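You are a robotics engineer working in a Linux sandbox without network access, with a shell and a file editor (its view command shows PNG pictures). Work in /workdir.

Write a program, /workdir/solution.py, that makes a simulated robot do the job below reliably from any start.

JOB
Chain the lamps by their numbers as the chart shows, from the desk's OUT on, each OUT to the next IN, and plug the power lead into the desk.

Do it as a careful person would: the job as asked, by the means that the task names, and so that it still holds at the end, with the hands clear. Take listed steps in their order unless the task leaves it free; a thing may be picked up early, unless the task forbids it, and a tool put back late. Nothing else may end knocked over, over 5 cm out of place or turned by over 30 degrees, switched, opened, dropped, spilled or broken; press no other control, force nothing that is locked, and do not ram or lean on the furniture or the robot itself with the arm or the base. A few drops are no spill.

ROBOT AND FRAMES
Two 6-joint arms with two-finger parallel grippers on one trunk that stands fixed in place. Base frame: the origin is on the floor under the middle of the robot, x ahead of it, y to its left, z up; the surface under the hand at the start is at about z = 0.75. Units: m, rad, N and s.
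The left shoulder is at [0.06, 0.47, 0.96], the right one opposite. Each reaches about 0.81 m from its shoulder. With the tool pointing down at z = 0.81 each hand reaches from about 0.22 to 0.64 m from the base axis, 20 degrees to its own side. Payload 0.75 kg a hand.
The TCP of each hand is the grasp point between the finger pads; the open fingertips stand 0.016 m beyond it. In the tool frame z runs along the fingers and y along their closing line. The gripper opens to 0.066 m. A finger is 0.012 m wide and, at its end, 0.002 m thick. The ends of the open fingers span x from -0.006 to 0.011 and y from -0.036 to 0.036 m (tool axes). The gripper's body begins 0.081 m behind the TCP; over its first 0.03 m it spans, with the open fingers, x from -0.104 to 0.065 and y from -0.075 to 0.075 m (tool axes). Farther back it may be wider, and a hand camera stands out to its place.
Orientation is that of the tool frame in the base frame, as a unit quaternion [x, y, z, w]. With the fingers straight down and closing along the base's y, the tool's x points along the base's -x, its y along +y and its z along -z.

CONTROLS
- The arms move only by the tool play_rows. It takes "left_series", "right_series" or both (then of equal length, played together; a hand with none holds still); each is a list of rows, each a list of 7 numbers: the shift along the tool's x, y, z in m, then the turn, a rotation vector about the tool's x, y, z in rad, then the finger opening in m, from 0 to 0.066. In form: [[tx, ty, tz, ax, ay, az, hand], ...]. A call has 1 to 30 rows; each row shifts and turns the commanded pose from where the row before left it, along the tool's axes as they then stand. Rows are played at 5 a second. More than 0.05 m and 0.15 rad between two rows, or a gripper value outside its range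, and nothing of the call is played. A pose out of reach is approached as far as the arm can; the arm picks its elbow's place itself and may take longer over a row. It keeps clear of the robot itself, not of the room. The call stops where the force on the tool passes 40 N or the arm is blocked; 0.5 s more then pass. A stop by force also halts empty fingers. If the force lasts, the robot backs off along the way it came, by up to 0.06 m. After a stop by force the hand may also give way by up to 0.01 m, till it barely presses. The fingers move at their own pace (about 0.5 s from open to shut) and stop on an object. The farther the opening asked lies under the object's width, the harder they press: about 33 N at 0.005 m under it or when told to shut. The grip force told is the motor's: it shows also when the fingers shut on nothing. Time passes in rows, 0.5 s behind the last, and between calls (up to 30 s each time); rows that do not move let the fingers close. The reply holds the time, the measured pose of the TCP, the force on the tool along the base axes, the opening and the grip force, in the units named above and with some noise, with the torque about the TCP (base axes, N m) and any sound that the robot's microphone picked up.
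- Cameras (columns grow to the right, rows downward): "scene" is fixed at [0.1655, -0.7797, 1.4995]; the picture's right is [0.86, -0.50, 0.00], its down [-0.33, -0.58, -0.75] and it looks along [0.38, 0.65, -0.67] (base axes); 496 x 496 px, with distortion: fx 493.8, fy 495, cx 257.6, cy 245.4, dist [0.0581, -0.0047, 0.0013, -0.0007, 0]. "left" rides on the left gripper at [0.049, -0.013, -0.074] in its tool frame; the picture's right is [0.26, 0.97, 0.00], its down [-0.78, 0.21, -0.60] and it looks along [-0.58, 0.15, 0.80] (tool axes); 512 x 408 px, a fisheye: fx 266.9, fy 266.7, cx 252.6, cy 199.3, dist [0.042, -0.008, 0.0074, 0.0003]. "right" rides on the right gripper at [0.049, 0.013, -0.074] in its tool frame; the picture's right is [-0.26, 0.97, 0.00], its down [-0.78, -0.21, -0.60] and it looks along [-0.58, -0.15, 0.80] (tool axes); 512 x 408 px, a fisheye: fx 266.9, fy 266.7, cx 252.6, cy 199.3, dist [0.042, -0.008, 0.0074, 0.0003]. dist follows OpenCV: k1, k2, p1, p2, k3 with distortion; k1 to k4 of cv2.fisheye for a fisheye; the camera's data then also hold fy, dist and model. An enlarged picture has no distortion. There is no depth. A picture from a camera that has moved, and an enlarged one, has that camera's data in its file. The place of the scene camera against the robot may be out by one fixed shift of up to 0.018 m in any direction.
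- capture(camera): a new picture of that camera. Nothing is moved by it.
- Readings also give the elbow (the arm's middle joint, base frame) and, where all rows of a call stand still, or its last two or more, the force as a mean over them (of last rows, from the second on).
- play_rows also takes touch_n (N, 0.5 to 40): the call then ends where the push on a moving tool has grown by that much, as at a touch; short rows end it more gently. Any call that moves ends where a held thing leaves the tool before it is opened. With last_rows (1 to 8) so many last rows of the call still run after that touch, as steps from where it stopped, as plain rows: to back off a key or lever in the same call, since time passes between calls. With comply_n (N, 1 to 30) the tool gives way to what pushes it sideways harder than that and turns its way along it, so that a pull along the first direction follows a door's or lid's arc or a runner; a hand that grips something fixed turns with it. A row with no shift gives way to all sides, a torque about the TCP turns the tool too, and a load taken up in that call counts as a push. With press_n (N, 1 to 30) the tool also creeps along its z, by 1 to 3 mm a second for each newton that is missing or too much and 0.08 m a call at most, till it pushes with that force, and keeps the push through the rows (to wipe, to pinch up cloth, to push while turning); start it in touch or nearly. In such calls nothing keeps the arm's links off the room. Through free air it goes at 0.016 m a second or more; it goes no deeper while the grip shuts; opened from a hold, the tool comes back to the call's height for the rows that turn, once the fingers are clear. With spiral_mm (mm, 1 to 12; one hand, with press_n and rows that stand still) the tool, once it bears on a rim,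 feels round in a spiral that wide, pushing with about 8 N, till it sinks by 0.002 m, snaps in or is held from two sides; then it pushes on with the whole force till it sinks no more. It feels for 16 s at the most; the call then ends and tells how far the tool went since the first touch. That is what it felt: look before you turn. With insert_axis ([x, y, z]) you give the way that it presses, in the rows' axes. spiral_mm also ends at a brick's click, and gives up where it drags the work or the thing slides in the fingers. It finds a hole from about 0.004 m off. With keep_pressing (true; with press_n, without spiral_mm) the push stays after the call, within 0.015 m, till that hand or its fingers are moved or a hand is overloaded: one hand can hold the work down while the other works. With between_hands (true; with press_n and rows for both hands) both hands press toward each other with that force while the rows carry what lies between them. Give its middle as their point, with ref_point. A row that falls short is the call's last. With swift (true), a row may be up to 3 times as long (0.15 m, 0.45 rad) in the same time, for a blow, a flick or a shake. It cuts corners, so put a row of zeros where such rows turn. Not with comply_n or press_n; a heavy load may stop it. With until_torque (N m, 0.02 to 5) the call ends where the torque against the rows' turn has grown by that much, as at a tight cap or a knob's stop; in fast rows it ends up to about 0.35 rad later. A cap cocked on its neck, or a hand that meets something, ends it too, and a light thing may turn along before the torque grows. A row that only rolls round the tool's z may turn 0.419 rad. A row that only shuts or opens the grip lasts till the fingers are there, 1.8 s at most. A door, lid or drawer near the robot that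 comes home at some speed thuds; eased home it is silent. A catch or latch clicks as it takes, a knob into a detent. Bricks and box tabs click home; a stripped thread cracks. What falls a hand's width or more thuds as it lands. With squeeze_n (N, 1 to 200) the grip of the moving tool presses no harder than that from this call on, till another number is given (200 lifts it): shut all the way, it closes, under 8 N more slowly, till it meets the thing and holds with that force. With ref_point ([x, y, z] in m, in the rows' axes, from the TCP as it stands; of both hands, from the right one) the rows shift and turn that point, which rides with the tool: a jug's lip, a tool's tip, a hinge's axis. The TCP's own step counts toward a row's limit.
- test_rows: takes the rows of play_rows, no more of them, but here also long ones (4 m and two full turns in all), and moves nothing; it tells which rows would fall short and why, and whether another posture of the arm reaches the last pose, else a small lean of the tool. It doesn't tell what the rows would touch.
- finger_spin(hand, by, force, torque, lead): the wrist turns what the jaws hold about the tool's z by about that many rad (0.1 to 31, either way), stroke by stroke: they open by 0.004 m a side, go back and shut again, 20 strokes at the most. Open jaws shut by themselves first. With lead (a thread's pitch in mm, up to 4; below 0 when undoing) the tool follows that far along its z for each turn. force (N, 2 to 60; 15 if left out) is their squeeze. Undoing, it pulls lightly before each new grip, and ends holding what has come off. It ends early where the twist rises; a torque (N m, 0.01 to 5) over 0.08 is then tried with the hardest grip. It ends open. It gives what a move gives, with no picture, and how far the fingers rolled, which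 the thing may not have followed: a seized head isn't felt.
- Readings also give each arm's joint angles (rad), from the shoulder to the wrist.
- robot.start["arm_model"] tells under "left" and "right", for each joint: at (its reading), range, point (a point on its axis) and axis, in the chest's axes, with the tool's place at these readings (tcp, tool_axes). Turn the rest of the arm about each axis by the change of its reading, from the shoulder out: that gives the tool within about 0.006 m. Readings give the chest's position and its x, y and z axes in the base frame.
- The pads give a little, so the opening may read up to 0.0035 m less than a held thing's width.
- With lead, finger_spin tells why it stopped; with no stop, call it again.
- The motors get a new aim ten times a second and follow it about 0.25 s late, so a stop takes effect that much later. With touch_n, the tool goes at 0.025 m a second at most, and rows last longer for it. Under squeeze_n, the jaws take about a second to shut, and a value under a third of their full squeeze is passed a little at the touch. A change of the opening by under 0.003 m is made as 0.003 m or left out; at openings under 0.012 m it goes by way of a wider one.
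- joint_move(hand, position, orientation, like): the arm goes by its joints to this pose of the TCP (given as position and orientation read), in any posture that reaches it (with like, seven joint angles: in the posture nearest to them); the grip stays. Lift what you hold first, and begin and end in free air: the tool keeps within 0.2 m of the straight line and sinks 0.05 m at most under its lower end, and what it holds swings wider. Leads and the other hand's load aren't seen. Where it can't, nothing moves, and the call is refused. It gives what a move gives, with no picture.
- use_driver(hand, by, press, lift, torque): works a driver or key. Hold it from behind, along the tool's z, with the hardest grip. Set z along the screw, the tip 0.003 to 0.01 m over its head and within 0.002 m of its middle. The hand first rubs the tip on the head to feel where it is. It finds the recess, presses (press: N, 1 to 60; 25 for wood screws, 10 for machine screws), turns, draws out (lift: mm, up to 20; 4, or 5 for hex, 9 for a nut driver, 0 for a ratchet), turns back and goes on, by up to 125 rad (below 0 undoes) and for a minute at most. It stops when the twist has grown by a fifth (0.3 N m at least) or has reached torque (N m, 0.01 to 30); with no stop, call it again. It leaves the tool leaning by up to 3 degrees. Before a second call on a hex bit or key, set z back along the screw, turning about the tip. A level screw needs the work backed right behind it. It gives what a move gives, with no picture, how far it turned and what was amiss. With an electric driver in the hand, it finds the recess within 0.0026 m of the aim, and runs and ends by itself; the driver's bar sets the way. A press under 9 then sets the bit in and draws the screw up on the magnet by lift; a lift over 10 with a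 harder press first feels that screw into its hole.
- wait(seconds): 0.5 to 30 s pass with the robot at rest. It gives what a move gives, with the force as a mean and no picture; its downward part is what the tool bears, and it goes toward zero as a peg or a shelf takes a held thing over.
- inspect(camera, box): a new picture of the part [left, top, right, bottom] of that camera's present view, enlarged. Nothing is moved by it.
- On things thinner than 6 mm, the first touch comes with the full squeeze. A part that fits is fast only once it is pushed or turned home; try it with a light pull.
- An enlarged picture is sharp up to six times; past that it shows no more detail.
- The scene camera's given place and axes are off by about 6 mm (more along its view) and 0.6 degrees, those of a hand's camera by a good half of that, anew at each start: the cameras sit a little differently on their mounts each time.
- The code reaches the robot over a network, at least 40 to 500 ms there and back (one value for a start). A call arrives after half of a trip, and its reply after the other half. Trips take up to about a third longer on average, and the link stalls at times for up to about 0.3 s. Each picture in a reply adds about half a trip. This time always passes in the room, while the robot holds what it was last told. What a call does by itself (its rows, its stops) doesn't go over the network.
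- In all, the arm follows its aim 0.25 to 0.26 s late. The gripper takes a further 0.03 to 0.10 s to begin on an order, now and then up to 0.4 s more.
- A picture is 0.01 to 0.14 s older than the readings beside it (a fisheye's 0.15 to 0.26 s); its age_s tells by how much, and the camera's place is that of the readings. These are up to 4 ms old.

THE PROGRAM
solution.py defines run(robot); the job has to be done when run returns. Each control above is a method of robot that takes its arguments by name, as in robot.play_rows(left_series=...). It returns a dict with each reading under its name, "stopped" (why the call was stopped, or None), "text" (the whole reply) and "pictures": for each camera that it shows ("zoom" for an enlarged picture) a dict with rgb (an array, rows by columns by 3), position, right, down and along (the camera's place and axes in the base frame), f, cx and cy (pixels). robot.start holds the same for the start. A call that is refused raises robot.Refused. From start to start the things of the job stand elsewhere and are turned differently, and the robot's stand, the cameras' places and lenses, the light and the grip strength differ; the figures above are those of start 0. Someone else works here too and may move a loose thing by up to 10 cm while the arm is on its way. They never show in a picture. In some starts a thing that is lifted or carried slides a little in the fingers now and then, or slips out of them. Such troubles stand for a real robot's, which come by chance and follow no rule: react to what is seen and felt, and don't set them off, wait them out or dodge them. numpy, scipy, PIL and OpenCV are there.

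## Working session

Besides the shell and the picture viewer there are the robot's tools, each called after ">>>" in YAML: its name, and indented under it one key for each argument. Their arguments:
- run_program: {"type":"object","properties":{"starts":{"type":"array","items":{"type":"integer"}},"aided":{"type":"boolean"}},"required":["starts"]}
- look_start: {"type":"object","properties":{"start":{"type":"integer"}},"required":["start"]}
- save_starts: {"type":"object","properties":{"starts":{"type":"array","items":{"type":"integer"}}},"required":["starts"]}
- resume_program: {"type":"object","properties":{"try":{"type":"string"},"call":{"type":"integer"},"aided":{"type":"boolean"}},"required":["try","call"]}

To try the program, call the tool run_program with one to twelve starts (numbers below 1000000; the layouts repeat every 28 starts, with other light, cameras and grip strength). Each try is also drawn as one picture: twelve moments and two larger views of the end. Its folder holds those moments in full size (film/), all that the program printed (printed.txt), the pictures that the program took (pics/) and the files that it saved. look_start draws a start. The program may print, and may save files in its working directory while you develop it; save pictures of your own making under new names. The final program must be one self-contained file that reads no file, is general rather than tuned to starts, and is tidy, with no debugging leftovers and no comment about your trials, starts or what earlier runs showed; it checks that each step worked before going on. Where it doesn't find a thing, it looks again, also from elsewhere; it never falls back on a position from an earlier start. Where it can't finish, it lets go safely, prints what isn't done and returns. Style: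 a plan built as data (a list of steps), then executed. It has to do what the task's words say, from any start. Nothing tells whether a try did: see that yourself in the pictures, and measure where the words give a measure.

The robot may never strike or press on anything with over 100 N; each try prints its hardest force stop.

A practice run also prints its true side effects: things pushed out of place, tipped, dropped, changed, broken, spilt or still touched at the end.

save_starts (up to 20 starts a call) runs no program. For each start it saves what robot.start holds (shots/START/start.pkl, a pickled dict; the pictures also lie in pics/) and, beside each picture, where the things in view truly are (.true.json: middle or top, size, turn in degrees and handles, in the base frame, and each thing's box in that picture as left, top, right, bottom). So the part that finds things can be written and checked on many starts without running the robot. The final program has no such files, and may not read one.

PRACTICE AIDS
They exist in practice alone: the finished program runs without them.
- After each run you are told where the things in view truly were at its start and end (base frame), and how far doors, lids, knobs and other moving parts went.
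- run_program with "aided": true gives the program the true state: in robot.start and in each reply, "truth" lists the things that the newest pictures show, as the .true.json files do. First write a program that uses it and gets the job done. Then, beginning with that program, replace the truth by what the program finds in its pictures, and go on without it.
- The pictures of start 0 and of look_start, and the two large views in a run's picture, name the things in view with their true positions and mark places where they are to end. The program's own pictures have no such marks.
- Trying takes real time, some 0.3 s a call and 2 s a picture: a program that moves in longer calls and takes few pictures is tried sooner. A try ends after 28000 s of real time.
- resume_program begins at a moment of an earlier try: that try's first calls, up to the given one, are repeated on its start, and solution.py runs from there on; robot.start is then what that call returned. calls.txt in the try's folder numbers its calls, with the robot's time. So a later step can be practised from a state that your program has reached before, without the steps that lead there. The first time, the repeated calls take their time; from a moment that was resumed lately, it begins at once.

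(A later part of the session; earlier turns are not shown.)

```bash
cd /workdir && cat src/c_rig.py
```

```text
# ---------------------------------------------------------------- the lamps and the desk
# A unit's frame stands on the bench under the middle of its front, x pointing into it.

LAMP_COUNT = 5
SOCKET_HEIGHT = 23.6 * MM
LABEL_CENTRE = np.array([19.3 * MM, 0, 50.9 * MM])
LABEL_HALF = (14.05 * MM, 18.05 * MM)
# Boxes round a unit's foot and head, and round a plug that sits in a socket.
UNIT_BLOCKS = np.array([[[0, -64, 0], [120, 64, 52]], [[33, -50, 0], [120, 50, 135]]]) * MM
PLUGGED_BLOCK = np.array([[-44, -8.5, -8], [0, 8.5, 8]]) * MM
LANE_LENGTH, LANE_HALF = 85 * MM, 25 * MM
DIGIT_SHAPES = """
    .........  .........  .........  .........  .........
    ...+#+...  ...+++...  ...+++...  ....+++..  ..+++++..
    ..+###...  ..#####..  ..#####..  ....###..  .+####+..
    ..+###...  .+#+.##+.  .+#+.##..  ...+###..  .+#+.....
    ...+##...  .....##..  .....##..  ...#+##..  .+#+++...
    ....##...  ....+##..  ...+##+..  ..#+.##..  .+#####..
    ....##...  ...+##...  ....+##..  .+#..##..  .....+#+.
    ....##...  ..+#+....  .....+#+.  .##+###+.  ......#+.
    ....##...  ..##.....  .+#+.+#+.  ..+++##+.  .+#+.+#..
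    ..#####+.  .+#####..  ..####+..  .....#+..  ..+###+..
    .........  .........  .........  .........  .........
    .........  .........  .........  .........  .........
""".split()
DIGITS = np.array([[".+#".index(cell) for cell in "".join(DIGIT_SHAPES[digit::LAMP_COUNT])]
                   for digit in range(LAMP_COUNT)])
DIGITS = unit_vector(DIGITS - DIGITS.mean(axis=1, keepdims=True))


@dataclass(eq=False)
class Socket:
    unit: "Unit" = field(repr=False)
    offset: float
    round: bool = False
    lead: str = None        # colour of the plug that sits in it
    clicked: bool = False

    @property
    def centre(self):
        return np.array([0, self.offset, SOCKET_HEIGHT])

    @property
    def pose(self):
        return self.unit.pose @ frame(self.centre)

    def hole(self, count=5):
        if not self.round:
            return rectangle(self.centre, Y * 6.5 * MM, Z * 4.5 * MM, -1, count)
        angles = np.linspace(0, 2 * np.pi, 3 * count, endpoint=False)[:, None]
        out = Y * np.cos(angles) + Z * np.sin(angles)
        return np.c_[self.centre + out * 3.25 * MM, np.cross(X, out), -out, 0 * angles]

    def outline(self, count=5):
        plate = rectangle(self.centre, Y * 13.05 * MM, Z * 10 * MM, count=count)
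        return plate if self.lead else np.vstack([plate, self.hole(count)])

    def looks_empty(self, view):
        return best_shift(view, view.grey, self.unit.pose, self.hole(), lattice(1, 1, 0),
                          depth=MM, enough=30)[1] > 0.7

    def intrusion(self, poses):
        """How far plugs at these poses reach into the lane that this socket's plug and cord need."""
        spine = np.array([[8 * MM, 0, 0, 1], [-12 * MM, 0, 0, 1], [-30 * MM, 0, 0, 1]]).T
        local = inverse(self.pose) @ poses @ spine
        inside = np.minimum(LANE_LENGTH + local[..., 0, :], LANE_HALF - np.abs(local[..., 1, :]))
        return np.maximum(inside.max(axis=-1), 0)


class Unit:
    """A lamp or the desk."""

    def __init__(self, pose, is_desk=False, dc_side=1):
        self.pose, self.is_desk = pose, is_desk
        half = 35 * MM if is_desk else 28 * MM
        self.sockets = [Socket(self, side * half, is_desk and side == dc_side) for side in (1, -1)]
        self.digit_scores = np.zeros(LAMP_COUNT)
        self.lettering = np.zeros(2)
        self.backed = True      # whether it stands against the rail behind the row

    def outline(self, _=None):
        parts = [socket.outline(8 if socket.lead else 5) for socket in self.sockets]
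        if not self.is_desk:
            parts.append(rectangle(LABEL_CENTRE, X * LABEL_HALF[0], Y * LABEL_HALF[1]))
        return np.vstack(parts)

    def fit(self, view, search, yaws=(0,)):
        """The unit's outline fitted within some millimetres of its place, or None."""
        edges, shifts = self.outline(), lattice(search, search, 0, step=1 if search < 15 else 2)
        rough = max((best_shift(view, view.grey, self.pose @ level((0, 0, 0), yaw), edges, shifts)
                     for yaw in yaws), key=lambda found: found[1])[0]
        fit = fit_outline(view, view.grey, rough, self.outline, [3 * MM] * 3 + [DEG, DEG, 3 * DEG],
                          (2.5, 1.5, 1, 0.8))
        return fit if fit.share > 0.7 and fit.agreeing.sum() >= 24 else None

    def follow(self, view):
        """Find the unit again where it may have slid to; gives its pose as seen, or None."""
        fit = self.fit(view, 10) or self.fit(view, 36, np.arange(-24, 25, 4) * DEG)
        if fit:
            self.pose = level((*fit.pose[:2, 3], BENCH), heading(fit.pose))
        return fit and fit.pose


def label_places(view):
    """Middles of the yellow number labels: yellow patches with print on them, amid black."""
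    red, green, blue = view.rgb.transpose(2, 0, 1)
    yellow = (red > 60) & (green > 0.65 * red) & (green < 1.15 * red) & (blue < 0.55 * green)
    places = []
    for contour in cv2.findContours(yellow.astype(np.uint8), cv2.RETR_EXTERNAL,
                                    cv2.CHAIN_APPROX_NONE)[0]:
        hull = cv2.convexHull(contour)
        if cv2.contourArea(hull) < 60 or not view.shows(hull[:, 0].astype(float)).all():
            continue
        points = view.on_level(hull[:, 0], BENCH + LABEL_CENTRE[2])
        middle, sides, _ = cv2.minAreaRect((points[:, :2] / MM).astype(np.float32))
        patch = cv2.fillConvexPoly(np.zeros(yellow.shape, np.uint8), hull, 1)
        rim = cv2.dilate(patch, np.ones((9, 9))) > cv2.dilate(patch, np.ones((5, 5)))
        amid_black = np.median(view.rgb[rim][:, 1]) < 0.55 * np.median(green[patch > 0])
        if 18 < min(sides) < 42 and 26 < max(sides) < 58 and amid_black:
            places.append(np.r_[np.array(middle) * MM, BENCH + LABEL_CENTRE[2]])
    return places


def label_print(view, pose):
    """The print on a lamp's label, upright, 12 by 9 cells, with mean 0 and length 1."""
    down, right = np.meshgrid(np.linspace(12, -12, 48), np.linspace(9, -9, 36), indexing="ij")
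    pixels = view.project(place(pose, LABEL_CENTRE + np.dstack([down, right, 0 * down]) * MM))
    if not view.shows(pixels).all():
        return None
    ink = -cv2.resize(sample(view.rgb[..., 0], pixels), (9, 12), interpolation=cv2.INTER_AREA)
    return unit_vector((ink - ink.mean()).ravel())


class Rig:
    """The row of lamps with the desk, and the calibration of both arms against it."""

    ERROR_SPREAD = np.r_[[1.5 * DEG] * 3, [3 * DEG] * 3, [3 * MM] * 3, [0.7 * DEG] * 3, [3 * MM] * 3]
    PICTURE_SPREAD = np.r_[[0.5 * MM] * 3, [0.15 * DEG] * 3]

    def __init__(self, hands):
        self.hands = hands
        self.units = []
        self.sightings = []

    @property
    def front(self):
        """The x of the row's foremost face."""
        return min(unit.pose[0, 3] for unit in self.units)

    @property
    def lamps(self):
        return [unit for unit in self.units if not unit.is_desk]

    @property
    def desk(self):
        return next((unit for unit in self.units if unit.is_desk), None)

    @property
    def sockets(self):
        return [socket for unit in self.units for socket in unit.sockets]

    @property
    def yaw(self):
        return np.median([heading(unit.pose) for unit in self.units])

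    def note_gaps(self):
        """Mark the units that stand ahead of the others, and so clear of the rail."""
        depths = [unit.pose[:3, 3] @ turn(Z * self.yaw)[:, 0] for unit in self.units]
        for unit, depth in zip(self.units, depths):
            unit.backed = depth > sorted(depths)[-2] - 4 * MM

    def numbered_lamps(self):
        """The lamps in the order of their numbers."""
        lamps = self.lamps
        rows = linear_sum_assignment(np.array([lamp.digit_scores for lamp in lamps]).T, True)[1]
        return [lamps[row] for row in rows]

    def clearance(self, tool, opening):
        """How far the gripper at this pose stays from the units and the plugs in them."""
        fingers = [finger_body(opening, side, 50 * MM, 0) for side in (1, -1)]
        points = place(tool, np.vstack([*fingers, GRIPPER_HULL]))
        blocks = [(unit.pose, block) for unit in self.units for block in UNIT_BLOCKS]
        blocks += [(socket.pose, PLUGGED_BLOCK) for socket in self.sockets if socket.lead]
        gaps = []
        for pose, (low, high) in blocks:
            local = place(inverse(pose), points)
            gaps.append(np.maximum(low - local, local - high).max(axis=1).min())
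        return min(gaps)

    def record(self, hand, view, fits):
        """Keep what a picture told of some units, and adjust the whole to it."""
        seen = [(unit, inverse(view.pose) @ fit.pose, fit.weights / 2, fit.target / 2)
                for unit, fit in fits]
        self.sightings.append((hand, view.joints, seen))
        self.adjust()
        hand.locate(view)

    def adjust(self):
        """Least squares over the arms' errors and the units' places, by all sightings."""
        size = 15 * len(self.hands) + 3 * len(self.units)
        for _ in range(3):
            normal, pull = np.eye(size) * 1e-3, np.zeros(size)
            for index, hand in enumerate(self.hands):
                own = np.arange(15) + 15 * index
                normal[own, own] += self.ERROR_SPREAD ** -2
                pull[own] -= hand.errors * self.ERROR_SPREAD ** -2
            for sighting in self.sightings:
                rows, wanted = self.equations(*sighting, size)
                normal += rows.T @ rows
                pull += rows.T @ wanted
            change = np.linalg.solve(normal, pull)
            for index, hand in enumerate(self.hands):
                hand.errors = hand.errors + change[15 * index:15 * index + 15]
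            for unit, (x, y, yaw) in zip(self.units, change[15 * len(self.hands):].reshape(-1, 3)):
                unit.pose = unit.pose @ motion(np.array([x, y, 0, 0, 0, yaw]))

    def equations(self, hand, joints, seen, size):
        """Whitened rows that one picture adds to the adjustment."""
        tool = hand.true_pose(joints)
        effect = np.column_stack([between(tool, hand.true_pose(joints, hand.errors + change))
                                  for change in np.eye(15) * 1e-5]) / 1e-5
        rows, loose, wanted = np.zeros((6 * len(seen), size)), [], []
        for index, (unit, measured, weights, target) in enumerate(seen):
            local = inverse(unit.pose) @ tool
            rotation, origin = local[:3, :3], local[:3, 3]
            carried = -weights @ np.block([[rotation, np.cross(origin, rotation.T).T],
                                           [np.zeros((3, 3)), rotation]])
            own = 15 * self.hands.index(hand)
            its = 15 * len(self.hands) + 3 * self.units.index(unit)
            rows[6 * index:6 * index + 6, own:own + 15] = carried @ effect
            rows[6 * index:6 * index + 6, its:its + 3] = weights[:, [0, 1, 5]]
            loose.append(carried * self.PICTURE_SPREAD)
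            wanted.append(target - weights @ between(tool @ hand.mount @ measured, unit.pose))
        loose = np.vstack(loose)
        whiten = np.linalg.inv(np.linalg.cholesky(np.eye(len(loose)) + loose @ loose.T))
        return whiten @ rows, whiten @ np.concatenate(wanted)

    def sight_lamps(self, hand, view):
        """Find the lamps of a near picture by their labels; gives how many it showed."""
        fits = []
        for centre in label_places(view):
            if np.linalg.norm(centre - view.eye) > 0.27:
                continue
            lamp, pose = Unit(None), level(centre - LABEL_CENTRE)
            edges, spread = lamp.outline(), [20 * MM] * 3 + [4 * DEG] * 3
            label = edges[-20:]
            pose = fit_outline(view, view.rgb[..., 0], pose, lambda _: label, spread, (5, 3, 2)).pose
            shifts = lattice(0, 6, 6)
            rough = best_shift(view, view.grey, pose, edges[:-20], shifts)[0]
            rough = fit_outline(view, view.grey, rough, lambda _: edges[:-20], spread, (2, 1.5)).pose
            fit = fit_outline(view, view.grey, rough, lamp.outline, spread, (3, 2, 1.5, 1, 1),
                              prior=level(pose[:3, 3]))
            if fit.share < 0.8 or fit.visible.mean() < 0.8:
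                continue
            known = [unit for unit in self.units
                     if abs(unit.pose[1, 3] - fit.pose[1, 3]) < 55 * MM and not unit.is_desk]
            if known:
                lamp = known[0]
            else:
                lamp.pose = level((*fit.pose[:2, 3], BENCH))
                self.units.append(lamp)
            fits.append((lamp, fit))
            self.read(view, lamp, fit.pose)
        if fits:
            self.record(hand, view, fits)
        return len(fits)

    @staticmethod
    def read(view, lamp, pose):
        """Add up the evidence for a lamp's number and for which socket has the wider word."""
        weight = (0.15 / np.linalg.norm(pose[:3, 3] - view.eye)) ** 2
        printed = label_print(view, pose)
        if printed is not None:
            lamp.digit_scores += weight * (DIGITS @ printed)
        flanks = np.array(list(product([0], np.r_[-15:-9, 10:16], np.arange(14, 22)))) * MM
        for index, socket in enumerate(lamp.sockets):
            pixels = view.project(place(pose, socket.centre + flanks))
            lamp.lettering[index] += weight * sample(view.grey, pixels).mean()

    def sight_desk(self, hand, view):
        """Look for the desk's pair of sockets beside the lamps; tells whether it is there."""
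        lamps_y = np.array([unit.pose[1, 3] for unit in self.units])
        along = np.arange(-0.15, 0.15, 1.5 * MM) + view.eye[1]
        along = along[np.abs(along[:, None] - lamps_y).min(axis=1) > 0.1]
        if not len(along):
            return False
        shifts = np.array(list(product(np.arange(-25, 40, 1.5) * MM, along, [0])))
        found = []
        for dc_side in (1, -1):
            desk = Unit(None, True, dc_side)
            pose, score = best_shift(view, view.grey, level((self.front, 0, BENCH)),
                                     desk.outline()[::2], shifts)
            found.append((score, pose, desk))
        _, pose, desk = max(found, key=lambda entry: entry[0])
        fit = fit_outline(view, view.grey, pose, desk.outline, [4 * MM] * 3 + [1.5 * DEG] * 3,
                          (2, 1.5, 1, 1))
        if fit.share < 0.8 or fit.visible.mean() < 0.8:
            return False
        desk.pose = level((*fit.pose[:2, 3], BENCH))
        self.units.append(desk)
        self.record(hand, view, [(desk, fit)])
        return True

    def sight_again(self, hand, view):
        """Use the known units that a picture shows clearly to refine the calibration."""
        fits = [(unit, unit.fit(view, 5)) for unit in self.units
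                if np.linalg.norm(unit.pose[:3, 3] - view.eye) < 0.3]
        fits = [(unit, fit) for unit, fit in fits if fit and fit.share > 0.8]
        if fits:
            self.record(hand, view, fits)
```

```bash
cd /workdir && cat src/d_plugs.py; cat dev.py
```

```text
# ---------------------------------------------------------------- plugs
# A plug's frame sits in the middle of its body's front, x pointing along its tip.

POWER = "black"
HUES = {"yellow": (56, 13), "orange": (29, 12), "red": (1, 14), "blue": (215, 22)}
LEAD_COLOURS = (*HUES, "white")
BENCH_COLOUR = np.array([101.0, 140.0, 122.0])
# How far a plug's pose may be off, along and about its axes.
OVERVIEW_SPREAD = np.r_[4 * MM, 4 * MM, MM, 2 * DEG, 2 * DEG, 8 * DEG]
LYING_SPREAD = np.r_[3 * MM, 3 * MM, 2.5 * MM, 4 * DEG, 4 * DEG, 6 * DEG]
SEATED_SPREAD = np.r_[5 * MM, 0.5 * MM, 0.1 * MM, DEG, 0.2 * DEG, 3 * DEG]


def box(back, front, width, height):
    """Low and high corner of a box round the x axis, from millimetres."""
    return np.array([[back, -width / 2, -height / 2], [front, width / 2, height / 2]]) * MM


BODY = box(-31.5, 0, 17, 15.2)
BOOT = box(-38, -31, 8.5, 8.5)
CORD_END = box(-60, -38, 6.5, 6.5)
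LEAD_TIP = box(0, 11, 11.9, 8)
POWER_TIP = box(0, 8.5, 4.4, 4.4)


def balanced(view):
    """The picture, scaled so that the bench has its usual colour."""
    red, green, blue = view.rgb.transpose(2, 0, 1)
    bench = (green > 1.17 * red) & (green > 1.02 * blue) & (blue > 0.97 * red) & (green > 45)
    if bench.mean() < 0.02:
        return view.rgb
    usual = np.median(view.rgb[bench], axis=0)
    tint = BENCH_COLOUR / usual * usual[1] / BENCH_COLOUR[1]
    lit = np.percentile(green[bench], 70) / 1.05
    return (view.rgb * tint * BENCH_COLOUR[1] / lit).astype(np.float32)


def colour_masks(view, leeway=1.0):
    """For each colour of lead, and for the bench, the pixels that have it."""
    smooth = cv2.GaussianBlur(balanced(view), (0, 0), 0.7)
    hue, saturation, value = cv2.cvtColor(smooth / 255, cv2.COLOR_RGB2HSV).transpose(2, 0, 1)

    def near(middle, half):
        return np.abs((hue - middle + 180) % 360 - 180) < half

    masks = {colour: near(middle, half * leeway) & (saturation > 0.43 / leeway) & (value > 0.2)
             for colour, (middle, half) in HUES.items()}
    masks["bench"] = near(150, 35) & (saturation > 0.16) & (value > 0.17)
    masks["white"] = (saturation < 0.22) & (value > 0.52 / leeway ** 0.5) & ~masks["bench"]
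    masks[POWER] = (value < 0.36 * leeway ** 0.5) & (saturation < 0.3) & ~masks["bench"] | (value < 0.14)
    return masks


def other_cords(view, colour, among):
    """Mask of what has one of some colours, other than this one, over at least a cord's width."""
    masks = colour_masks(view)
    width = int(np.clip(view.focal[0] / 130, 2, 6))
    found = np.zeros(view.grey.shape, np.uint8)
    for other in set(among) - {colour}:
        found |= cv2.erode(masks[other].astype(np.uint8), np.ones((width, width)))
    return cv2.dilate(found, np.ones((2 * width, 2 * width)))


def colour_strength(view, colour):
    """An image that is high on things of this colour and low on the bench."""
    red, green, blue = balanced(view).transpose(2, 0, 1)
    total = red + green + blue + 100
    if colour == POWER:
        return np.minimum(400 * (red - green) / total, 0) - 0.3 * np.maximum(green, 50)
    if colour == "white":
        return np.minimum(600 * (red - green) / total, 0) + 0.5 * np.minimum(red, 140)
    if colour == "blue":
        excess = 400 * (blue - 0.6 * green - 0.4 * red) / total
    elif colour == "yellow":
        excess = 300 * (red - blue) / total + 14
    else:
        excess = 300 * (red - 0.5 * green - 0.5 * blue) / total + 18
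    return 80 * np.tanh(excess / 60)


def silhouette(eye, low, high, rounding=0.0, count=6):
    """Outline of a box with rounded edges, as seen from a point of its own frame."""
    low, high = np.array(low) + rounding, np.array(high) - rounding
    parts = []
    for along in range(3):
        first, second = (along + 1) % 3, (along + 2) % 3
        for signs in product((-1, 1), repeat=2):
            start = low.copy()
            start[[first, second]] = np.where(np.array(signs) > 0, high[[first, second]],
                                              low[[first, second]])
            facing = (eye - start)[[first, second]] * signs > 0
            if facing[0] != facing[1]:
                axis = np.eye(3)[along]
                out = unit_vector(np.cross(axis, eye - start))
                out *= np.sign(out[[first, second]] @ signs)
                start += out * rounding
                parts.append(segment(start, start + axis * (high - low), out,
                                     count * (2 if along == 0 else 1), 0.85))
    return np.vstack(parts)


def barrel_rim(eye, length, radius):
    """Outline of the end of a round tip, as seen from a point of its own frame."""
    angles = np.arctan2(eye[1], eye[2]) + np.linspace(-1, 1, 12)[:, None]
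    out = Y * np.sin(angles) + Z * np.cos(angles)
    return np.c_[X * length + out * radius, np.cross(X, out), out, 0 * angles]


@dataclass(eq=False)
class Plug:
    colour: str
    pose: np.ndarray
    quality: float = 0.0

    @property
    def tip(self):
        return POWER_TIP if self.colour == POWER else LEAD_TIP

    @property
    def middle(self):
        return place(self.pose, BODY.mean(axis=0))

    @property
    def lying(self):
        """The plug's pose on the bench: level, unless it is clearly propped up."""
        middle = np.r_[self.middle[:2], max(self.middle[2], BENCH + BODY[1, 2])]
        pitch = -self.pose[2, 0] if abs(self.pose[2, 0]) > 5 * DEG else 0
        return (level(middle, heading(self.pose)) @ frame(rotation=turn(Y * pitch))
                @ frame(-BODY.mean(axis=0)))

    def outline(self, view, pose, with_tip=False, any_change=False):
        """The plug's outline; the black one's front end shows against dark things by its gloss."""
        eye = place(inverse(pose), view.eye)
        body = silhouette(eye, *BODY, 1.7 * MM, 10)
        body = body[~pierces(eye, body[:, :3], *BOOT) & ~pierces(eye, body[:, :3], *CORD_END)]
        body[:, 9] = any_change or (self.colour == POWER) & (body[:, 0] > -8 * MM)
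        if not with_tip:
            return body
        tip = (barrel_rim(eye, *self.tip[1, :2]) if self.colour == POWER
               else silhouette(eye, *self.tip, count=10))
        tip[:, 9] = 1
        return np.vstack([body, tip[~pierces(eye, tip[:, :3], *BODY)]])

    def shift(self, view, search, with_tip=False):
        """Put the plug where its outline shows best, within some millimetres along its axes."""
        self.pose = best_shift(view, colour_strength(view, self.colour), self.pose,
                               self.outline(view, self.pose, with_tip),
                               lattice(*search) @ self.pose[:3, :3].T, depth=MM, toll=0.005)[0]

    def refine(self, view, spread, reaches, prior=None, **outline):
        """Fit the plug's outline to a picture; tells whether the plug is there."""
        fit = fit_outline(view, colour_strength(view, self.colour), self.pose,
                          lambda pose: self.outline(view, pose, **outline), spread, reaches,
                          prior, least=2.5)
        self.pose, self.quality = fit.pose, fit.share
        return self.quality > 0.5 and self.coloured_share(view) > 0.5

    def coloured_share(self, view):
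        """How much of the body's visible part has about the plug's colour."""
        body = view.outline(place(self.pose, corners(BODY[0] + 2 * MM, BODY[1] - 2 * MM)))
        visible = (body > 0) & (view.blocked == 0)
        return colour_masks(view, 2.0)[self.colour][visible].mean() if visible.any() else 0.0

    def follow(self, view, search):
        """Find the lying plug again within some millimetres; tells whether it is there."""
        view.blocked |= other_cords(view, self.colour, HUES)
        start = self.pose
        for rise, spread in ((0, LYING_SPREAD), (6, 2 * LYING_SPREAD)):
            self.pose = start
            self.shift(view, (search, search, rise))
            if self.refine(view, spread, (2.5, 1.5, 1, 0.6)):
                return True
        return False

    def search_slid(self, view, pivot):
        """The pose that shows best if the plug has slid and pitched between the fingers."""
        image, edges = colour_strength(view, self.colour), self.outline(view, self.pose)
        shifts = lattice(10.5, 0, 6, step=1.5) @ self.pose[:3, :3].T
        poses = [self.pose @ frame(X * pivot, turn(Y * pitch)) @ frame(-X * pivot)
                 for pitch in np.arange(-24, 25, 6) * DEG]
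        return max((best_shift(view, image, pose, edges, shifts, depth=MM, toll=0.005)
                    for pose in poses), key=lambda found: found[1])[0]

    def standing_out(self, view, mouth):
        """How far the plug stands out of a socket, judged by its part that is clear of the plate."""
        seated = Plug(self.colour, mouth @ level((0, 0, 0), between(mouth, self.pose)[5]))
        view.blocked = view.blocked | view.outline(place(mouth, corners(*box(-9, 0, 28, 24))))
        seated.shift(view, (8, 0, 0))
        seen = seated.refine(view, SEATED_SPREAD, (2, 1, 0.6))
        return -between(mouth, (seated if seen else self).pose)[0]

    def is_covered(self, view, rear):
        """Whether another lead's cord lies on the plug's top, ahead of some place on it."""
        top = corners((rear, -6.5 * MM, BODY[1, 2]), (-MM, 6.5 * MM, BODY[1, 2]))
        others = other_cords(view, self.colour, HUES if self.colour == POWER else LEAD_COLOURS)
        return others[view.outline(place(self.pose, top)) > 0].mean() > 0.12

    def hide(self, view):
        """Mark the part of a picture that the plug covers."""
        for part in (BODY, self.tip):
            grown = corners(part[0] - 0.5 * MM, part[1] + 0.5 * MM)
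            view.blocked = view.blocked | view.outline(place(self.pose, grown))


class Overview:
    """A map of the bench before the row, from a picture that looks down on it."""

    CELL = 2 * MM

    def __init__(self, view, front):
        self.view = view
        self.corner = np.array([front - 180 * self.CELL, view.eye[1] - 150 * self.CELL, 0])
        self.ground = self.corner + np.dstack([*np.mgrid[:180, :300] * self.CELL,
                                               np.full((180, 300), BENCH + 9 * MM)])
        pixels = view.project(self.ground)
        self.shown = view.shows(pixels).astype(np.float32)
        self.layers = {name: sample(mask.astype(np.float32), pixels) * self.shown
                       for name, mask in colour_masks(view).items()}
        bench = cv2.erode((self.layers["bench"] > 0.5).astype(np.uint8), np.ones((5, 5)))
        if bench.any():
            cv2.fillConvexPoly(bench, cv2.convexHull(cv2.findNonZero(bench)), 1)
        self.on_bench = bench > 0

    def at(self, layer, points):
        return sample(layer, (points - self.corner)[..., 1::-1] / self.CELL)

    def likeness(self, colour, filled, middles, yaws):
        """How much like a plug it looks at each of these places, for each of these headings."""
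        own = self.layers[colour]
        turns = np.array([turn(Z * yaw) for yaw in yaws])

        def patch(layer, aheads, asides):
            points = np.array(list(product(aheads, asides, [0]))) * MM - BODY.mean(axis=0)
            return self.at(layer, middles[:, None, None] + points @ turns.transpose(0, 2, 1))

        length, width, fan = range(-29, -2, 5), (-6, -2, 2, 6), range(-8, 9, 2)
        body = patch(filled, length, width).mean(axis=2)
        score = (body - 0.5 * patch(own, length, (-13, 13)).mean(axis=2)
                 + 0.2 * patch(filled, (-35, -38), (-2, 2)).mean(axis=2)
                 - 0.3 * patch(own, (-38, -42), (-8, 8)).mean(axis=2)
                 + 0.3 * patch(own, (-48,), fan).max(axis=2)
                 - 0.3 * patch(own, (18,), fan).max(axis=2)
                 - 0.2 * patch(own, (5, 8), (-7, 7)).mean(axis=2)
                 - 0.2 * patch(self.layers["bench"], (3, 6), (-1, 1)).mean(axis=2))
        return score * (body > 0.65) * (patch(own, length, width).mean(axis=2) > 0.4)

    def plugs(self, colour):
        """The loose plugs of a colour, the clearest first."""
        own = self.layers[colour]
        others = np.max([self.layers[other] for other in LEAD_COLOURS if other != colour], axis=0)
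        filled = np.maximum(own, 0.8 * others)
        middles = self.ground[(cv2.blur(filled, (5, 5)) > 0.7) & (cv2.blur(own, (9, 9)) > 0.35)
                              & self.on_bench & (cv2.blur(own, (21, 21)) < 0.7)]
        if not len(middles):
            return []
        yaws = np.arange(-180, 180, 10) * DEG
        scores = self.likeness(colour, filled, middles, yaws)
        view = copy(self.view)
        view.blocked = view.blocked | other_cords(view, colour, HUES)
        plugs = []
        for _ in range(3):
            index, which = np.unravel_index(scores.argmax(), scores.shape)
            if scores[index, which] < 0.8:
                break
            middle = level((*middles[index, :2], BENCH + BODY[1, 2]), yaws[which])
            # A white plug may look longer by its shiny tip.
            fits = [Plug(colour, middle @ frame(-BODY.mean(axis=0) - X * back * MM))
                    for back in ((0, 6) if colour == "white" else (0,))]
            for plug in fits:
                plug.refine(view, OVERVIEW_SPREAD, (3, 2, 1.5))
            plug = max(fits, key=lambda plug: plug.quality)
            if plug.quality > 0.45:
                plugs.append(plug)
            local = np.abs(place(inverse(middle), middles))
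            scores[(local[:, 0] < 28 * MM) & (local[:, 1] < 13 * MM)] = 0
        return sorted(plugs, key=lambda plug: -plug.quality)

    def clutter(self, plug):
        """A layer of all that lies on the bench but this plug and the end of its cord."""
        view = copy(self.view)
        view.blocked = np.zeros_like(view.blocked)
        for low, high in (BODY, plug.tip, BOOT, box(-75, -38, 22, 8)):
            view.blocked |= view.outline(place(plug.pose, corners(low - 1.5 * MM, high + 1.5 * MM)))
        bare = (self.layers["bench"] < 0.5) & (self.shown > 0)
        other = np.max([layer for colour, layer in self.layers.items()
                        if colour not in (plug.colour, "bench", "white", POWER)], axis=0) > 0.5
        return (other | bare & view.shows(view.project(self.ground))).astype(np.float32)

# ================= dev helpers
import pickle as _pk, functools as _ft
np.set_printoptions(suppress=True,linewidth=200,precision=2)
_S=dict(calls=0,clock=0,view=0,depth=0,reply=None)
def keep(tag,**k):
    with open('log.pkl','ab') as f: _pk.dump(dict(tag=tag,call=_S['calls'],clock=_S['clock'],**k),f)
def mm(v): return np.round(np.asarray(v)*1000,1)
def six(v): return '%6.1f %6.1f %6.1f | %5.1f %5.1f %5.1f'%(*(v[:3]*1000),*(v[3:]/DEG))
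def p6(T): return six(between(np.eye(4),T))
_print=print
def say(*a):
    with open('trace.txt','a') as f: _print('%4d %5.0f'%(_S['calls'],_S['clock']),*a,file=f)
def print(*a): say('>>>',*a); _print(*a)
class _Proxy:
    def __init__(s,r): s.r=r; s.start=r.start; s.Refused=r.Refused
    def __getattr__(s,n):
        def f(**k):
            _S['calls']+=1; R=getattr(s.r,n)(**k); _S['clock']=R.get('clock',_S['clock']); _S['reply']=R
            if R.get('stopped') or R.get('heard') or 'out of reach' in R['text']:
                say('   !!',R.get('stopped'),R.get('heard'),[l for l in R['text'].split('\n') if 'out of reach' in l])
            return R
        return f
def _after(owner,name):
    def deco(g):
        f=getattr(owner,name) if owner else globals()[name]
        def w(*a,**k):
            try: r=f(*a,**k)
            except Failure as e: g(e,*a,**k); raise
            g(r,*a,**k); return r
        if owner: setattr(owner,name,w)
        else: globals()[name]=w
    return deco
_play=Hand.play
def _logged(self,rows,**o):
    aim=self.aim; q0=self.joints.copy(); r=_play(self,rows,**o); R=_S['reply']
    keep('call',hand=self.name,aim=self.solve(aim,self.joints),q=self.joints.copy(),q0=q0,F=self.force,T=np.array(R[self.name+'_wrist_torque']),stopped=r,heard=R.get('heard'),n=len(rows),gap=self.gap,pose=self.pose)
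    self._lag=aim[:3,3]-self.chain(self.joints)[0][:3,3]
    return r
Hand.play=_logged
@_after(Hand,'look')
def _(v,h,*a,**k):
    import sys
    f=sys._getframe(2); names=[]
    while f and len(names)<2:
        if f.f_code.co_name not in('w','_o','look','view_from','<listcomp>'): names.append(f.f_code.co_name)
        f=f.f_back
    v.n=_S['calls']; keep('view',hand=h.name,gap=h.gap,who='<'.join(names),**{k:getattr(v,k) for k in('size','focal','centre','fisheye','pose','joints','tool')})
@_after(None,'fit_outline')
def _(fit,v,im,pose,outline,*a,**k):
    keep('fit',n=v.n,pose=fit.pose,cam=v.pose,px=v.project(place(fit.pose,outline(fit.pose)[:,:3])).astype(np.float32),agree=fit.agreeing,vis=fit.visible)
@_after(Hand,'find_fingers')
def _(r,h): say('fingers',r,six(between(h.given_mount,h.mount)))
@_after(Rig,'sight_lamps')
def _(r,g,h,v): say('lamps',r,len(g.lamps),mm(v.tool[:3,3]))
@_after(Job,'survey')
def _(r,j):
    for u in j.rig.units: say(u.is_desk,p6(u.pose),u.digit_scores,u.lettering)
def _pp(p): return '%s(%d,%d,%d,%.2f)'%(p.colour[:3],*mm(p.pose[:2,3]),heading(p.pose)/DEG,p.quality)
@_after(Overview,'plugs')
def _(r,o,c):
    if r: say('   over',' '.join(map(_pp,r)))
@_after(Job,'make_plan')
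def _(r,j): say([(s.title,s.colour,s.side,round(float(s.socket.pose[1,3]),3)) for s in r[:10]])
@_after(Plug,'follow')
def _(r,p,v,*a):
    keep('follow',n=v.n,pose=p.pose,colour=p.colour,q=p.quality,ok=r)
    if not r: say('   follow failed',p.colour,p6(p.pose),'q %.2f c %.2f'%(p.quality,p.coloured_share(v)))
@_after(Job,'pick_up')
def _(r,j,g,p): say('pick',g.hand.name,'tilt %.0f skew %.0f along %.0f %s'%(g.tilt/DEG,g.skew/DEG,g.along/MM,'SNUG'*int(g.snug)),_pp(p),'gap',mm(g.hand.gap),r if isinstance(r,Failure) else 'seat '+six(between(inverse(g.shut.pose),r.seat))+' COVERED'*int(r.covered))
@_after(Job,'put_down')
def _(r,j,h,s): say('put down',p6(s))
@_after(Job,'plug_in_the_way')
def _(r,j,s,o):
    if r: say('IN THE WAY',s.title,_pp(r))
@_after(Job,'docking_grasp')
def _(r,j,p,o,s,a):
    if not r: say('STAGING',_pp(p),'for',mm(s.pose[:2,3]))
@_after(Job,'free_spot')
def _(r,j,*a): say('   spot',p6(r[0]),'ease %.2f'%r[1])
@_after(Plug,'search_slid')
def _(r,p,*a): say('   slid search, q was %.2f'%p.quality,six(between(p.pose,r)))
_obs=Docking.observe
def _o(d,*a,**k):
    t0=d.tip; s0=d.hold.seat; r=_obs(d,*a,**k)
    say('  see',r,'kin',mm(t0),'vis',mm(d.tip),'seat',six(between(s0,d.hold.seat)),'q %.2f'%d.hold.plug.quality); keep('see',kin=t0,vis=d.tip,seat=d.hold.seat,mouth=d.mouth,ok=r,colour=d.hold.plug.colour,hand=d.hand.name); return r
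Docking.observe=_o
@_after(Docking,'press')
def _(r,d,dep,ac,f,lean=None):
    if f>2 or f<0: say('  press',f,mm(d.tip),'F',d.hand.force,'lag',mm(d.hand._lag),'' if lean is None or not np.any(lean) else 'WIGGLE %s'%(np.array(lean)/DEG))
@_after(Plug,'standing_out')
def _(r,p,v,m): say('   out %.1f'%(r*1e3),six(between(m,p.pose)))
@_after(Rig,'note_gaps')
def _(r,g): say('gaps',[(round(u.pose[0,3]*1e3),round(u.pose[1,3]*1e3),round(heading(u.pose)/DEG,1),bool(u.backed)) for u in sorted(g.units,key=lambda u:-u.pose[1,3])])
@_after(Job,'slide_back')
def _(r,j,s): say('SLID',p6(s.unit.pose),s.unit.backed)
@_after(Hand,'press')
def _(r,h,pose,c,f):
    import sys
    if sys._getframe(2).f_code.co_name=='slide_back': say('  slide',f,six(between(pose,h.pose)),mm(h.pose[:3,3]),'F',h.force)
@_after(Job,'is_home')
def _(r,j,s): say('HOME' if r==True else 'NOT HOME',s.title,'clicked' if s.socket.clicked else 'NO CLICK','unit',p6(s.socket.unit.pose))
_run=run
def run(robot): _run(_Proxy(robot))
```

>>> run_program:
  starts: [4,5,8,3,7,9]

```text
start 4: the program ran to its end; ended at 696 s after 547 calls; force stops 0; side effects: none; picture: runs/019_start4/film.png
truly, at the start (base frame, m): yellow lead middle [0.396, 0.225, 0.753]; yellow plug middle [0.502, 0.236, 0.757], turned -99.0 degrees; yellow plug middle [0.493, 0.18, 0.757], turned -99.0 degrees; red lead middle [0.388, 0.085, 0.753]; red plug middle [0.495, 0.075, 0.757], turned -110.0 degrees; red plug middle [0.475, 0.022, 0.757], turned -110.0 degrees; white lead middle [0.382, -0.078, 0.753]; white plug middle [0.488, -0.093, 0.757], turned -113.0 degrees; white plug middle [0.466, -0.144, 0.757], turned -113.0 degrees; blue lead middle [0.409, -0.214, 0.753]; blue plug middle [0.515, -0.195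, 0.757], turned -94.0 degrees; blue plug middle [0.51, -0.25, 0.757], turned -94.0 degrees; orange lead middle [0.353, -0.299, 0.753]; orange plug middle [0.458, -0.321, 0.757], turned -117.0 degrees; orange plug middle [0.433, -0.371, 0.757], turned -117.0 degrees; power lead middle [0.452, 0.352, 0.755]
truly, at the end (base frame, m): yellow lead middle [0.444, 0.168, 0.762]; yellow plug middle [0.546, 0.206, 0.774], turned -90.0 degrees; yellow plug middle [0.546, 0.128, 0.774], turned -90.0 degrees; red lead middle [0.456, -0.027, 0.762]; red plug middle [0.546, 0.072, 0.774], turned -89.0 degrees; red plug middle [0.546, -0.128, 0.774], turned -91.0 degrees; white lead middle [0.452, -0.096, 0.762]; white plug middle [0.546, -0.005, 0.774], turned -88.0 degrees; white plug middle [0.546, -0.184, 0.774], turned -91.0 degrees; blue lead middle [0.454, -0.156, 0.764]; blue plug middle [0.547, -0.06, 0.774], turned -90.0 degrees; blue plug middle [0.546, -0.256, 0.774], turned -92.0 degrees; orange lead middle [0.444, -0.346, 0.762]; orange plug middle [0.546, -0.312, 0.774], turned -90.0 degrees; orange plug middle [0.547, -0.383, 0.774], turned -90.0 degrees; power lead middle [0.466, 0.326, 0.759]

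start 5: the program ran to its end; ended at 263 s after 192 calls; force stops 0; side effects: none; picture: runs/019_start5/film.png
truly, at the start (base frame, m): yellow lead middle [0.249, -0.049, 0.758]; yellow plug middle [0.241, 0.065, 0.758], turned -12.0 degrees; yellow plug middle [0.336, 0.026, 0.758], turned -33.0 degrees; red lead middle [0.251, -0.03, 0.753]; red plug middle [0.348, -0.079, 0.757], turned -127.0 degrees; red plug middle [0.324, -0.1, 0.757], turned -119.0 degrees; white lead middle [0.285, -0.133, 0.753]; white plug middle [0.391, -0.149, 0.757], turned -113.0 degrees; white plug middle [0.369, -0.2, 0.757], turned -113.0 degrees; blue lead middle [0.246, -0.264, 0.753]; blue plug middle [0.351, -0.284, 0.757], turned -116.0 degrees; blue plug middle [0.327, -0.335, 0.757], turned -116.0 degrees; orange lead middle [0.275, -0.387, 0.753]; orange plug middle [0.382, -0.387, 0.757], turned -105.0 degrees; orange plug middle [0.367, -0.441, 0.757], turned -105.0 degrees; power lead middle [0.345, 0.272, 0.755]
truly, at the end (base frame, m): yellow lead middle [0.405, 0.018, 0.79]; yellow plug middle [0.426, 0.103, 0.762], turned 101.0 degrees; yellow plug middle [0.268, -0.023, 0.761], turned -84.0 degrees; red lead middle [0.251, -0.03, 0.753]; red plug middle [0.348, -0.079, 0.757], turned -128.0 degrees; red plug middle [0.324, -0.1, 0.757], turned -119.0 degrees; white lead middle [0.285, -0.133, 0.753]; white plug middle [0.391, -0.149, 0.757], turned -113.0 degrees; white plug middle [0.369, -0.2, 0.757], turned -113.0 degrees; blue lead middle [0.246, -0.264, 0.753]; blue plug middle [0.351, -0.284, 0.757], turned -116.0 degrees; blue plug middle [0.327, -0.335, 0.757], turned -116.0 degrees; orange lead middle [0.275, -0.387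, 0.753]; orange plug middle [0.382, -0.387, 0.757], turned -105.0 degrees; orange plug middle [0.367, -0.441, 0.757], turned -105.0 degrees; power lead middle [0.345, 0.272, 0.755]
the desk's OUT: the yellow plug isn't seen in the fingers
the desk's OUT: the right arm didn't arrive (out of reach)
the desk's OUT: the right arm didn't arrive (out of reach)
the desk's OUT: the right arm didn't arrive (out of reach)
the desk's OUT: the right arm didn't arrive (out of reach)
the desk's OUT: the right arm didn't arrive (out of reach)
the desk's OUT: the right arm didn't arrive (out of reach)
the desk's OUT: the right arm didn't arrive (out of reach)
Stopped: the right arm didn't arrive (out of reach). Not plugged: the desk's OUT, lamp 1's IN, lamp 1's OUT, lamp 2's IN, lamp 2's OUT, lamp 3's IN, lamp 3's OUT, lamp 4's IN, lamp 4's OUT, lamp 5's IN, the desk's power socket.
The right hand isn't parked: the right arm didn't arrive (out of reach).

start 8: the program ran to its end; ended at 873 s after 744 calls; force stops 0; side effects: none; picture: runs/019_start8/film.png
truly, at the start (base frame, m): yellow lead middle [0.35, 0.067, 0.753]; yellow plug middle [0.444, 0.119, 0.757], turned -76.0 degrees; yellow plug middle [0.457, 0.064, 0.757], turned -76.0 degrees; red lead middle [0.393, -0.066, 0.753]; red plug middle [0.467, 0.012, 0.757], turned -59.0 degrees; red plug middle [0.496, -0.036, 0.757], turned -59.0 degrees; white lead middle [0.4, -0.162, 0.753]; white plug middle [0.492, -0.107, 0.757], turned -74.0 degrees; white plug middle [0.507, -0.161, 0.757], turned -74.0 degrees; blue lead middle [0.389, -0.312, 0.753]; blue plug middle [0.481, -0.257, 0.757], turned -74.0 degrees; blue plug middle [0.496, -0.311, 0.757], turned -74.0 degrees; orange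 lead middle [0.314, -0.443, 0.753]; orange plug middle [0.398, -0.376, 0.757], turned -67.0 degrees; orange plug middle [0.42, -0.428, 0.757], turned -67.0 degrees; power lead middle [0.44, 0.296, 0.755]
truly, at the end (base frame, m): yellow lead middle [0.442, 0.118, 0.762]; yellow plug middle [0.546, 0.161, 0.774], turned -90.0 degrees; yellow plug middle [0.542, 0.073, 0.774], turned -87.0 degrees; red lead middle [0.486, -0.137, 0.77]; red plug middle [0.53, 0.014, 0.761], turned -51.0 degrees; red plug middle [0.543, -0.181, 0.774], turned -84.0 degrees; white lead middle [0.453, -0.142, 0.761]; white plug middle [0.546, -0.05, 0.774], turned -89.0 degrees; white plug middle [0.546, -0.236, 0.774], turned -91.0 degrees; blue lead middle [0.455, -0.205, 0.764]; blue plug middle [0.546, -0.106, 0.774], turned -89.0 degrees; blue plug middle [0.546, -0.305, 0.774], turned -92.0 degrees; orange lead middle [0.444, -0.396, 0.762]; orange plug middle [0.546, -0.362, 0.773], turned -90.0 degrees; orange plug middle [0.546, -0.433, 0.774], turned -92.0 degrees; power lead middle [0.44, 0.296, 0.755]
lamp 1's OUT: there is no place for the red plug
lamp 1's OUT: there is no place for the red plug
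lamp 1's OUT: there is no place for the red plug
lamp 1's OUT: the fingers don't hold the red plug
lamp 1's OUT: there is no place for the red plug
lamp 1's OUT: there is no place for the red plug
lamp 1's OUT: there is no place for the red plug
lamp 1's OUT: there is no place for the red plug
lamp 1's OUT: the fingers don't hold the red plug
lamp 1's OUT: there is no place for the red plug
lamp 1's OUT: there is no place for the red plug
Stopped: lamp 1's OUT couldn't be plugged. Not plugged: lamp 1's OUT, the desk's power socket.

start 3: the program ran to its end; ended at 538 s after 560 calls; force stops 2, the hardest at 40 N; side effects: none; picture: runs/019_start3/film.png
truly, at the start (base frame, m): yellow lead middle [0.398, 0.016, 0.753]; yellow plug middle [0.495, 0.06, 0.757], turned -81.0 degrees; yellow plug middle [0.504, 0.005, 0.757], turned -81.0 degrees; red lead middle [0.34, -0.162, 0.753]; red plug middle [0.427, -0.099, 0.757], turned -69.0 degrees; red plug middle [0.447, -0.151, 0.757], turned -69.0 degrees; white lead middle [0.272, -0.244, 0.752]; white plug middle [0.355, -0.175, 0.758], turned -65.0 degrees; white plug middle [0.378, -0.227, 0.757], turned -65.0 degrees; blue lead middle [0.377, -0.303, 0.753]; blue plug middle [0.484, -0.315, 0.757], turned -111.0 degrees; blue plug middle [0.463, -0.367, 0.757], turned -111.0 degrees; orange lead middle [0.36, -0.511, 0.753]; orange plug middle [0.467, -0.508, 0.757], turned -104.0 degrees; orange plug middle [0.453, -0.562, 0.757], turned -104.0 degrees; power lead middle [0.436, 0.209, 0.755]
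truly, at the end (base frame, m): yellow lead middle [0.444, 0.021, 0.762]; yellow plug middle [0.546, 0.062, 0.774], turned -90.0 degrees; yellow plug middle [0.546, -0.022, 0.774], turned -90.0 degrees; red lead middle [0.455, -0.178, 0.762]; red plug middle [0.546, -0.079, 0.774], turned -89.0 degrees; red plug middle [0.546, -0.278, 0.774], turned -92.0 degrees; white lead middle [0.452, -0.242, 0.764]; white plug middle [0.546, -0.151, 0.774], turned -89.0 degrees; white plug middle [0.546, -0.334, 0.774], turned -92.0 degrees; blue lead middle [0.455, -0.304, 0.763]; blue plug middle [0.546, -0.206, 0.774], turned -90.0 degrees; blue plug middle [0.546, -0.405, 0.774], turned -93.0 degrees; orange lead middle [0.444, -0.502, 0.762]; orange plug middle [0.546, -0.462, 0.774], turned -90.0 degrees; orange plug middle [0.546, -0.546, 0.774], turned -92.0 degrees; power lead middle [0.466, 0.182, 0.76]

start 7: the program ran to its end; ended at 777 s after 695 calls; force stops 1, the hardest at 40 N; side effects: none; picture: runs/019_start7/film.png
truly, at the start (base frame, m): yellow lead middle [0.36, 0.245, 0.753]; yellow plug middle [0.465, 0.269, 0.757], turned -92.0 degrees; yellow plug middle [0.463, 0.213, 0.757], turned -92.0 degrees; red lead middle [0.401, 0.123, 0.753]; red plug middle [0.501, 0.162, 0.757], turned -84.0 degrees; red plug middle [0.507, 0.106, 0.757], turned -84.0 degrees; white lead middle [0.39, -0.028, 0.753]; white plug middle [0.484, 0.022, 0.757], turned -77.0 degrees; white plug middle [0.497, -0.033, 0.757], turned -77.0 degrees; blue lead middle [0.362, -0.196, 0.753]; blue plug middle [0.463, -0.158, 0.757], turned -85.0 degrees; blue plug middle [0.468, -0.214, 0.757], turned -85.0 degrees; orange lead middle [0.403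, -0.233, 0.754]; orange plug middle [0.502, -0.275, 0.757], turned -128.0 degrees; orange plug middle [0.467, -0.319, 0.757], turned -128.0 degrees; power lead middle [0.438, 0.413, 0.755]
truly, at the end (base frame, m): yellow lead middle [0.442, 0.216, 0.762]; yellow plug middle [0.546, 0.257, 0.774], turned -90.0 degrees; yellow plug middle [0.542, 0.174, 0.774], turned -87.0 degrees; red lead middle [0.491, -0.014, 0.768]; red plug middle [0.545, 0.118, 0.774], turned -87.0 degrees; red plug middle [0.541, -0.082, 0.774], turned -88.0 degrees; white lead middle [0.454, -0.037, 0.762]; white plug middle [0.546, 0.05, 0.774], turned -90.0 degrees; white plug middle [0.545, -0.137, 0.774], turned -91.0 degrees; blue lead middle [0.456, -0.113, 0.763]; blue plug middle [0.546, -0.007, 0.774], turned -88.0 degrees; blue plug middle [0.546, -0.206, 0.774], turned -90.0 degrees; orange lead middle [0.466, -0.254, 0.768]; orange plug middle [0.546, -0.262, 0.774], turned -90.0 degrees; orange plug middle [0.546, -0.334, 0.774], turned -91.0 degrees; power lead middle [0.467, 0.377, 0.759]
lamp 2's IN: the left arm didn't arrive (stopped in row 5 (left hand): the force on the tool passed its limit at 40 N (the readings are from after the stop); the commanded pose is now the measured one)
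lamp 3's IN: the left arm didn't arrive (out of reach)
lamp 3's IN: the white plug isn't where it was seen
lamp 3's IN: the white plug isn't where it was seen
lamp 3's IN: the white plug isn't where it was seen
lamp 3's IN: the white plug isn't where it was seen
lamp 3's IN: the white plug isn't where it was seen

start 9: the program ran to its end; ended at 681 s after 575 calls; force stops 1, the hardest at 40 N; side effects: none; picture: runs/019_start9/film.png
truly, at the start (base frame, m): yellow lead middle [0.343, 0.064, 0.754]; yellow plug middle [0.423, 0.132, 0.757], turned -66.0 degrees; yellow plug middle [0.45, 0.082, 0.758], turned -67.0 degrees; red lead middle [0.402, 0.011, 0.754]; red plug middle [0.498, -0.027, 0.757], turned -129.0 degrees; red plug middle [0.471, -0.077, 0.757], turned -130.0 degrees; white lead middle [0.346, -0.112, 0.753]; white plug middle [0.452, -0.127, 0.757], turned -113.0 degrees; white plug middle [0.43, -0.179, 0.757], turned -113.0 degrees; blue lead middle [0.319, -0.302, 0.753]; blue plug middle [0.419, -0.262, 0.757], turned -83.0 degrees; blue plug middle [0.426, -0.317, 0.757], turned -83.0 degrees; orange lead middle [0.364, -0.486, 0.753]; orange plug middle [0.462, -0.443, 0.757], turned -81.0 degrees; orange plug middle [0.471, -0.498, 0.757], turned -81.0 degrees; power lead middle [0.438, 0.258, 0.755]
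truly, at the end (base frame, m): yellow lead middle [0.484, 0.008, 0.769]; yellow plug middle [0.546, 0.104, 0.774], turned -86.0 degrees; yellow plug middle [0.546, 0.028, 0.774], turned -90.0 degrees; red lead middle [0.485, -0.109, 0.767]; red plug middle [0.546, -0.227, 0.774], turned -94.0 degrees; red plug middle [0.546, -0.028, 0.774], turned -90.0 degrees; white lead middle [0.453, -0.194, 0.762]; white plug middle [0.546, -0.102, 0.774], turned -89.0 degrees; white plug middle [0.546, -0.284, 0.774], turned -91.0 degrees; blue lead middle [0.455, -0.256, 0.764]; blue plug middle [0.546, -0.158, 0.774], turned -90.0 degrees; blue plug middle [0.546, -0.356, 0.774], turned -91.0 degrees; orange lead middle [0.444, -0.454, 0.762]; orange plug middle [0.546, -0.413, 0.774], turned -90.0 degrees; orange plug middle [0.546, -0.497, 0.773], turned -90.0 degrees; power lead middle [0.467, 0.228, 0.758]
lamp 3's OUT: the right arm didn't arrive (stopped in row 1 (right hand): the held thing left the tool; the commanded pose is now the measured one)
```

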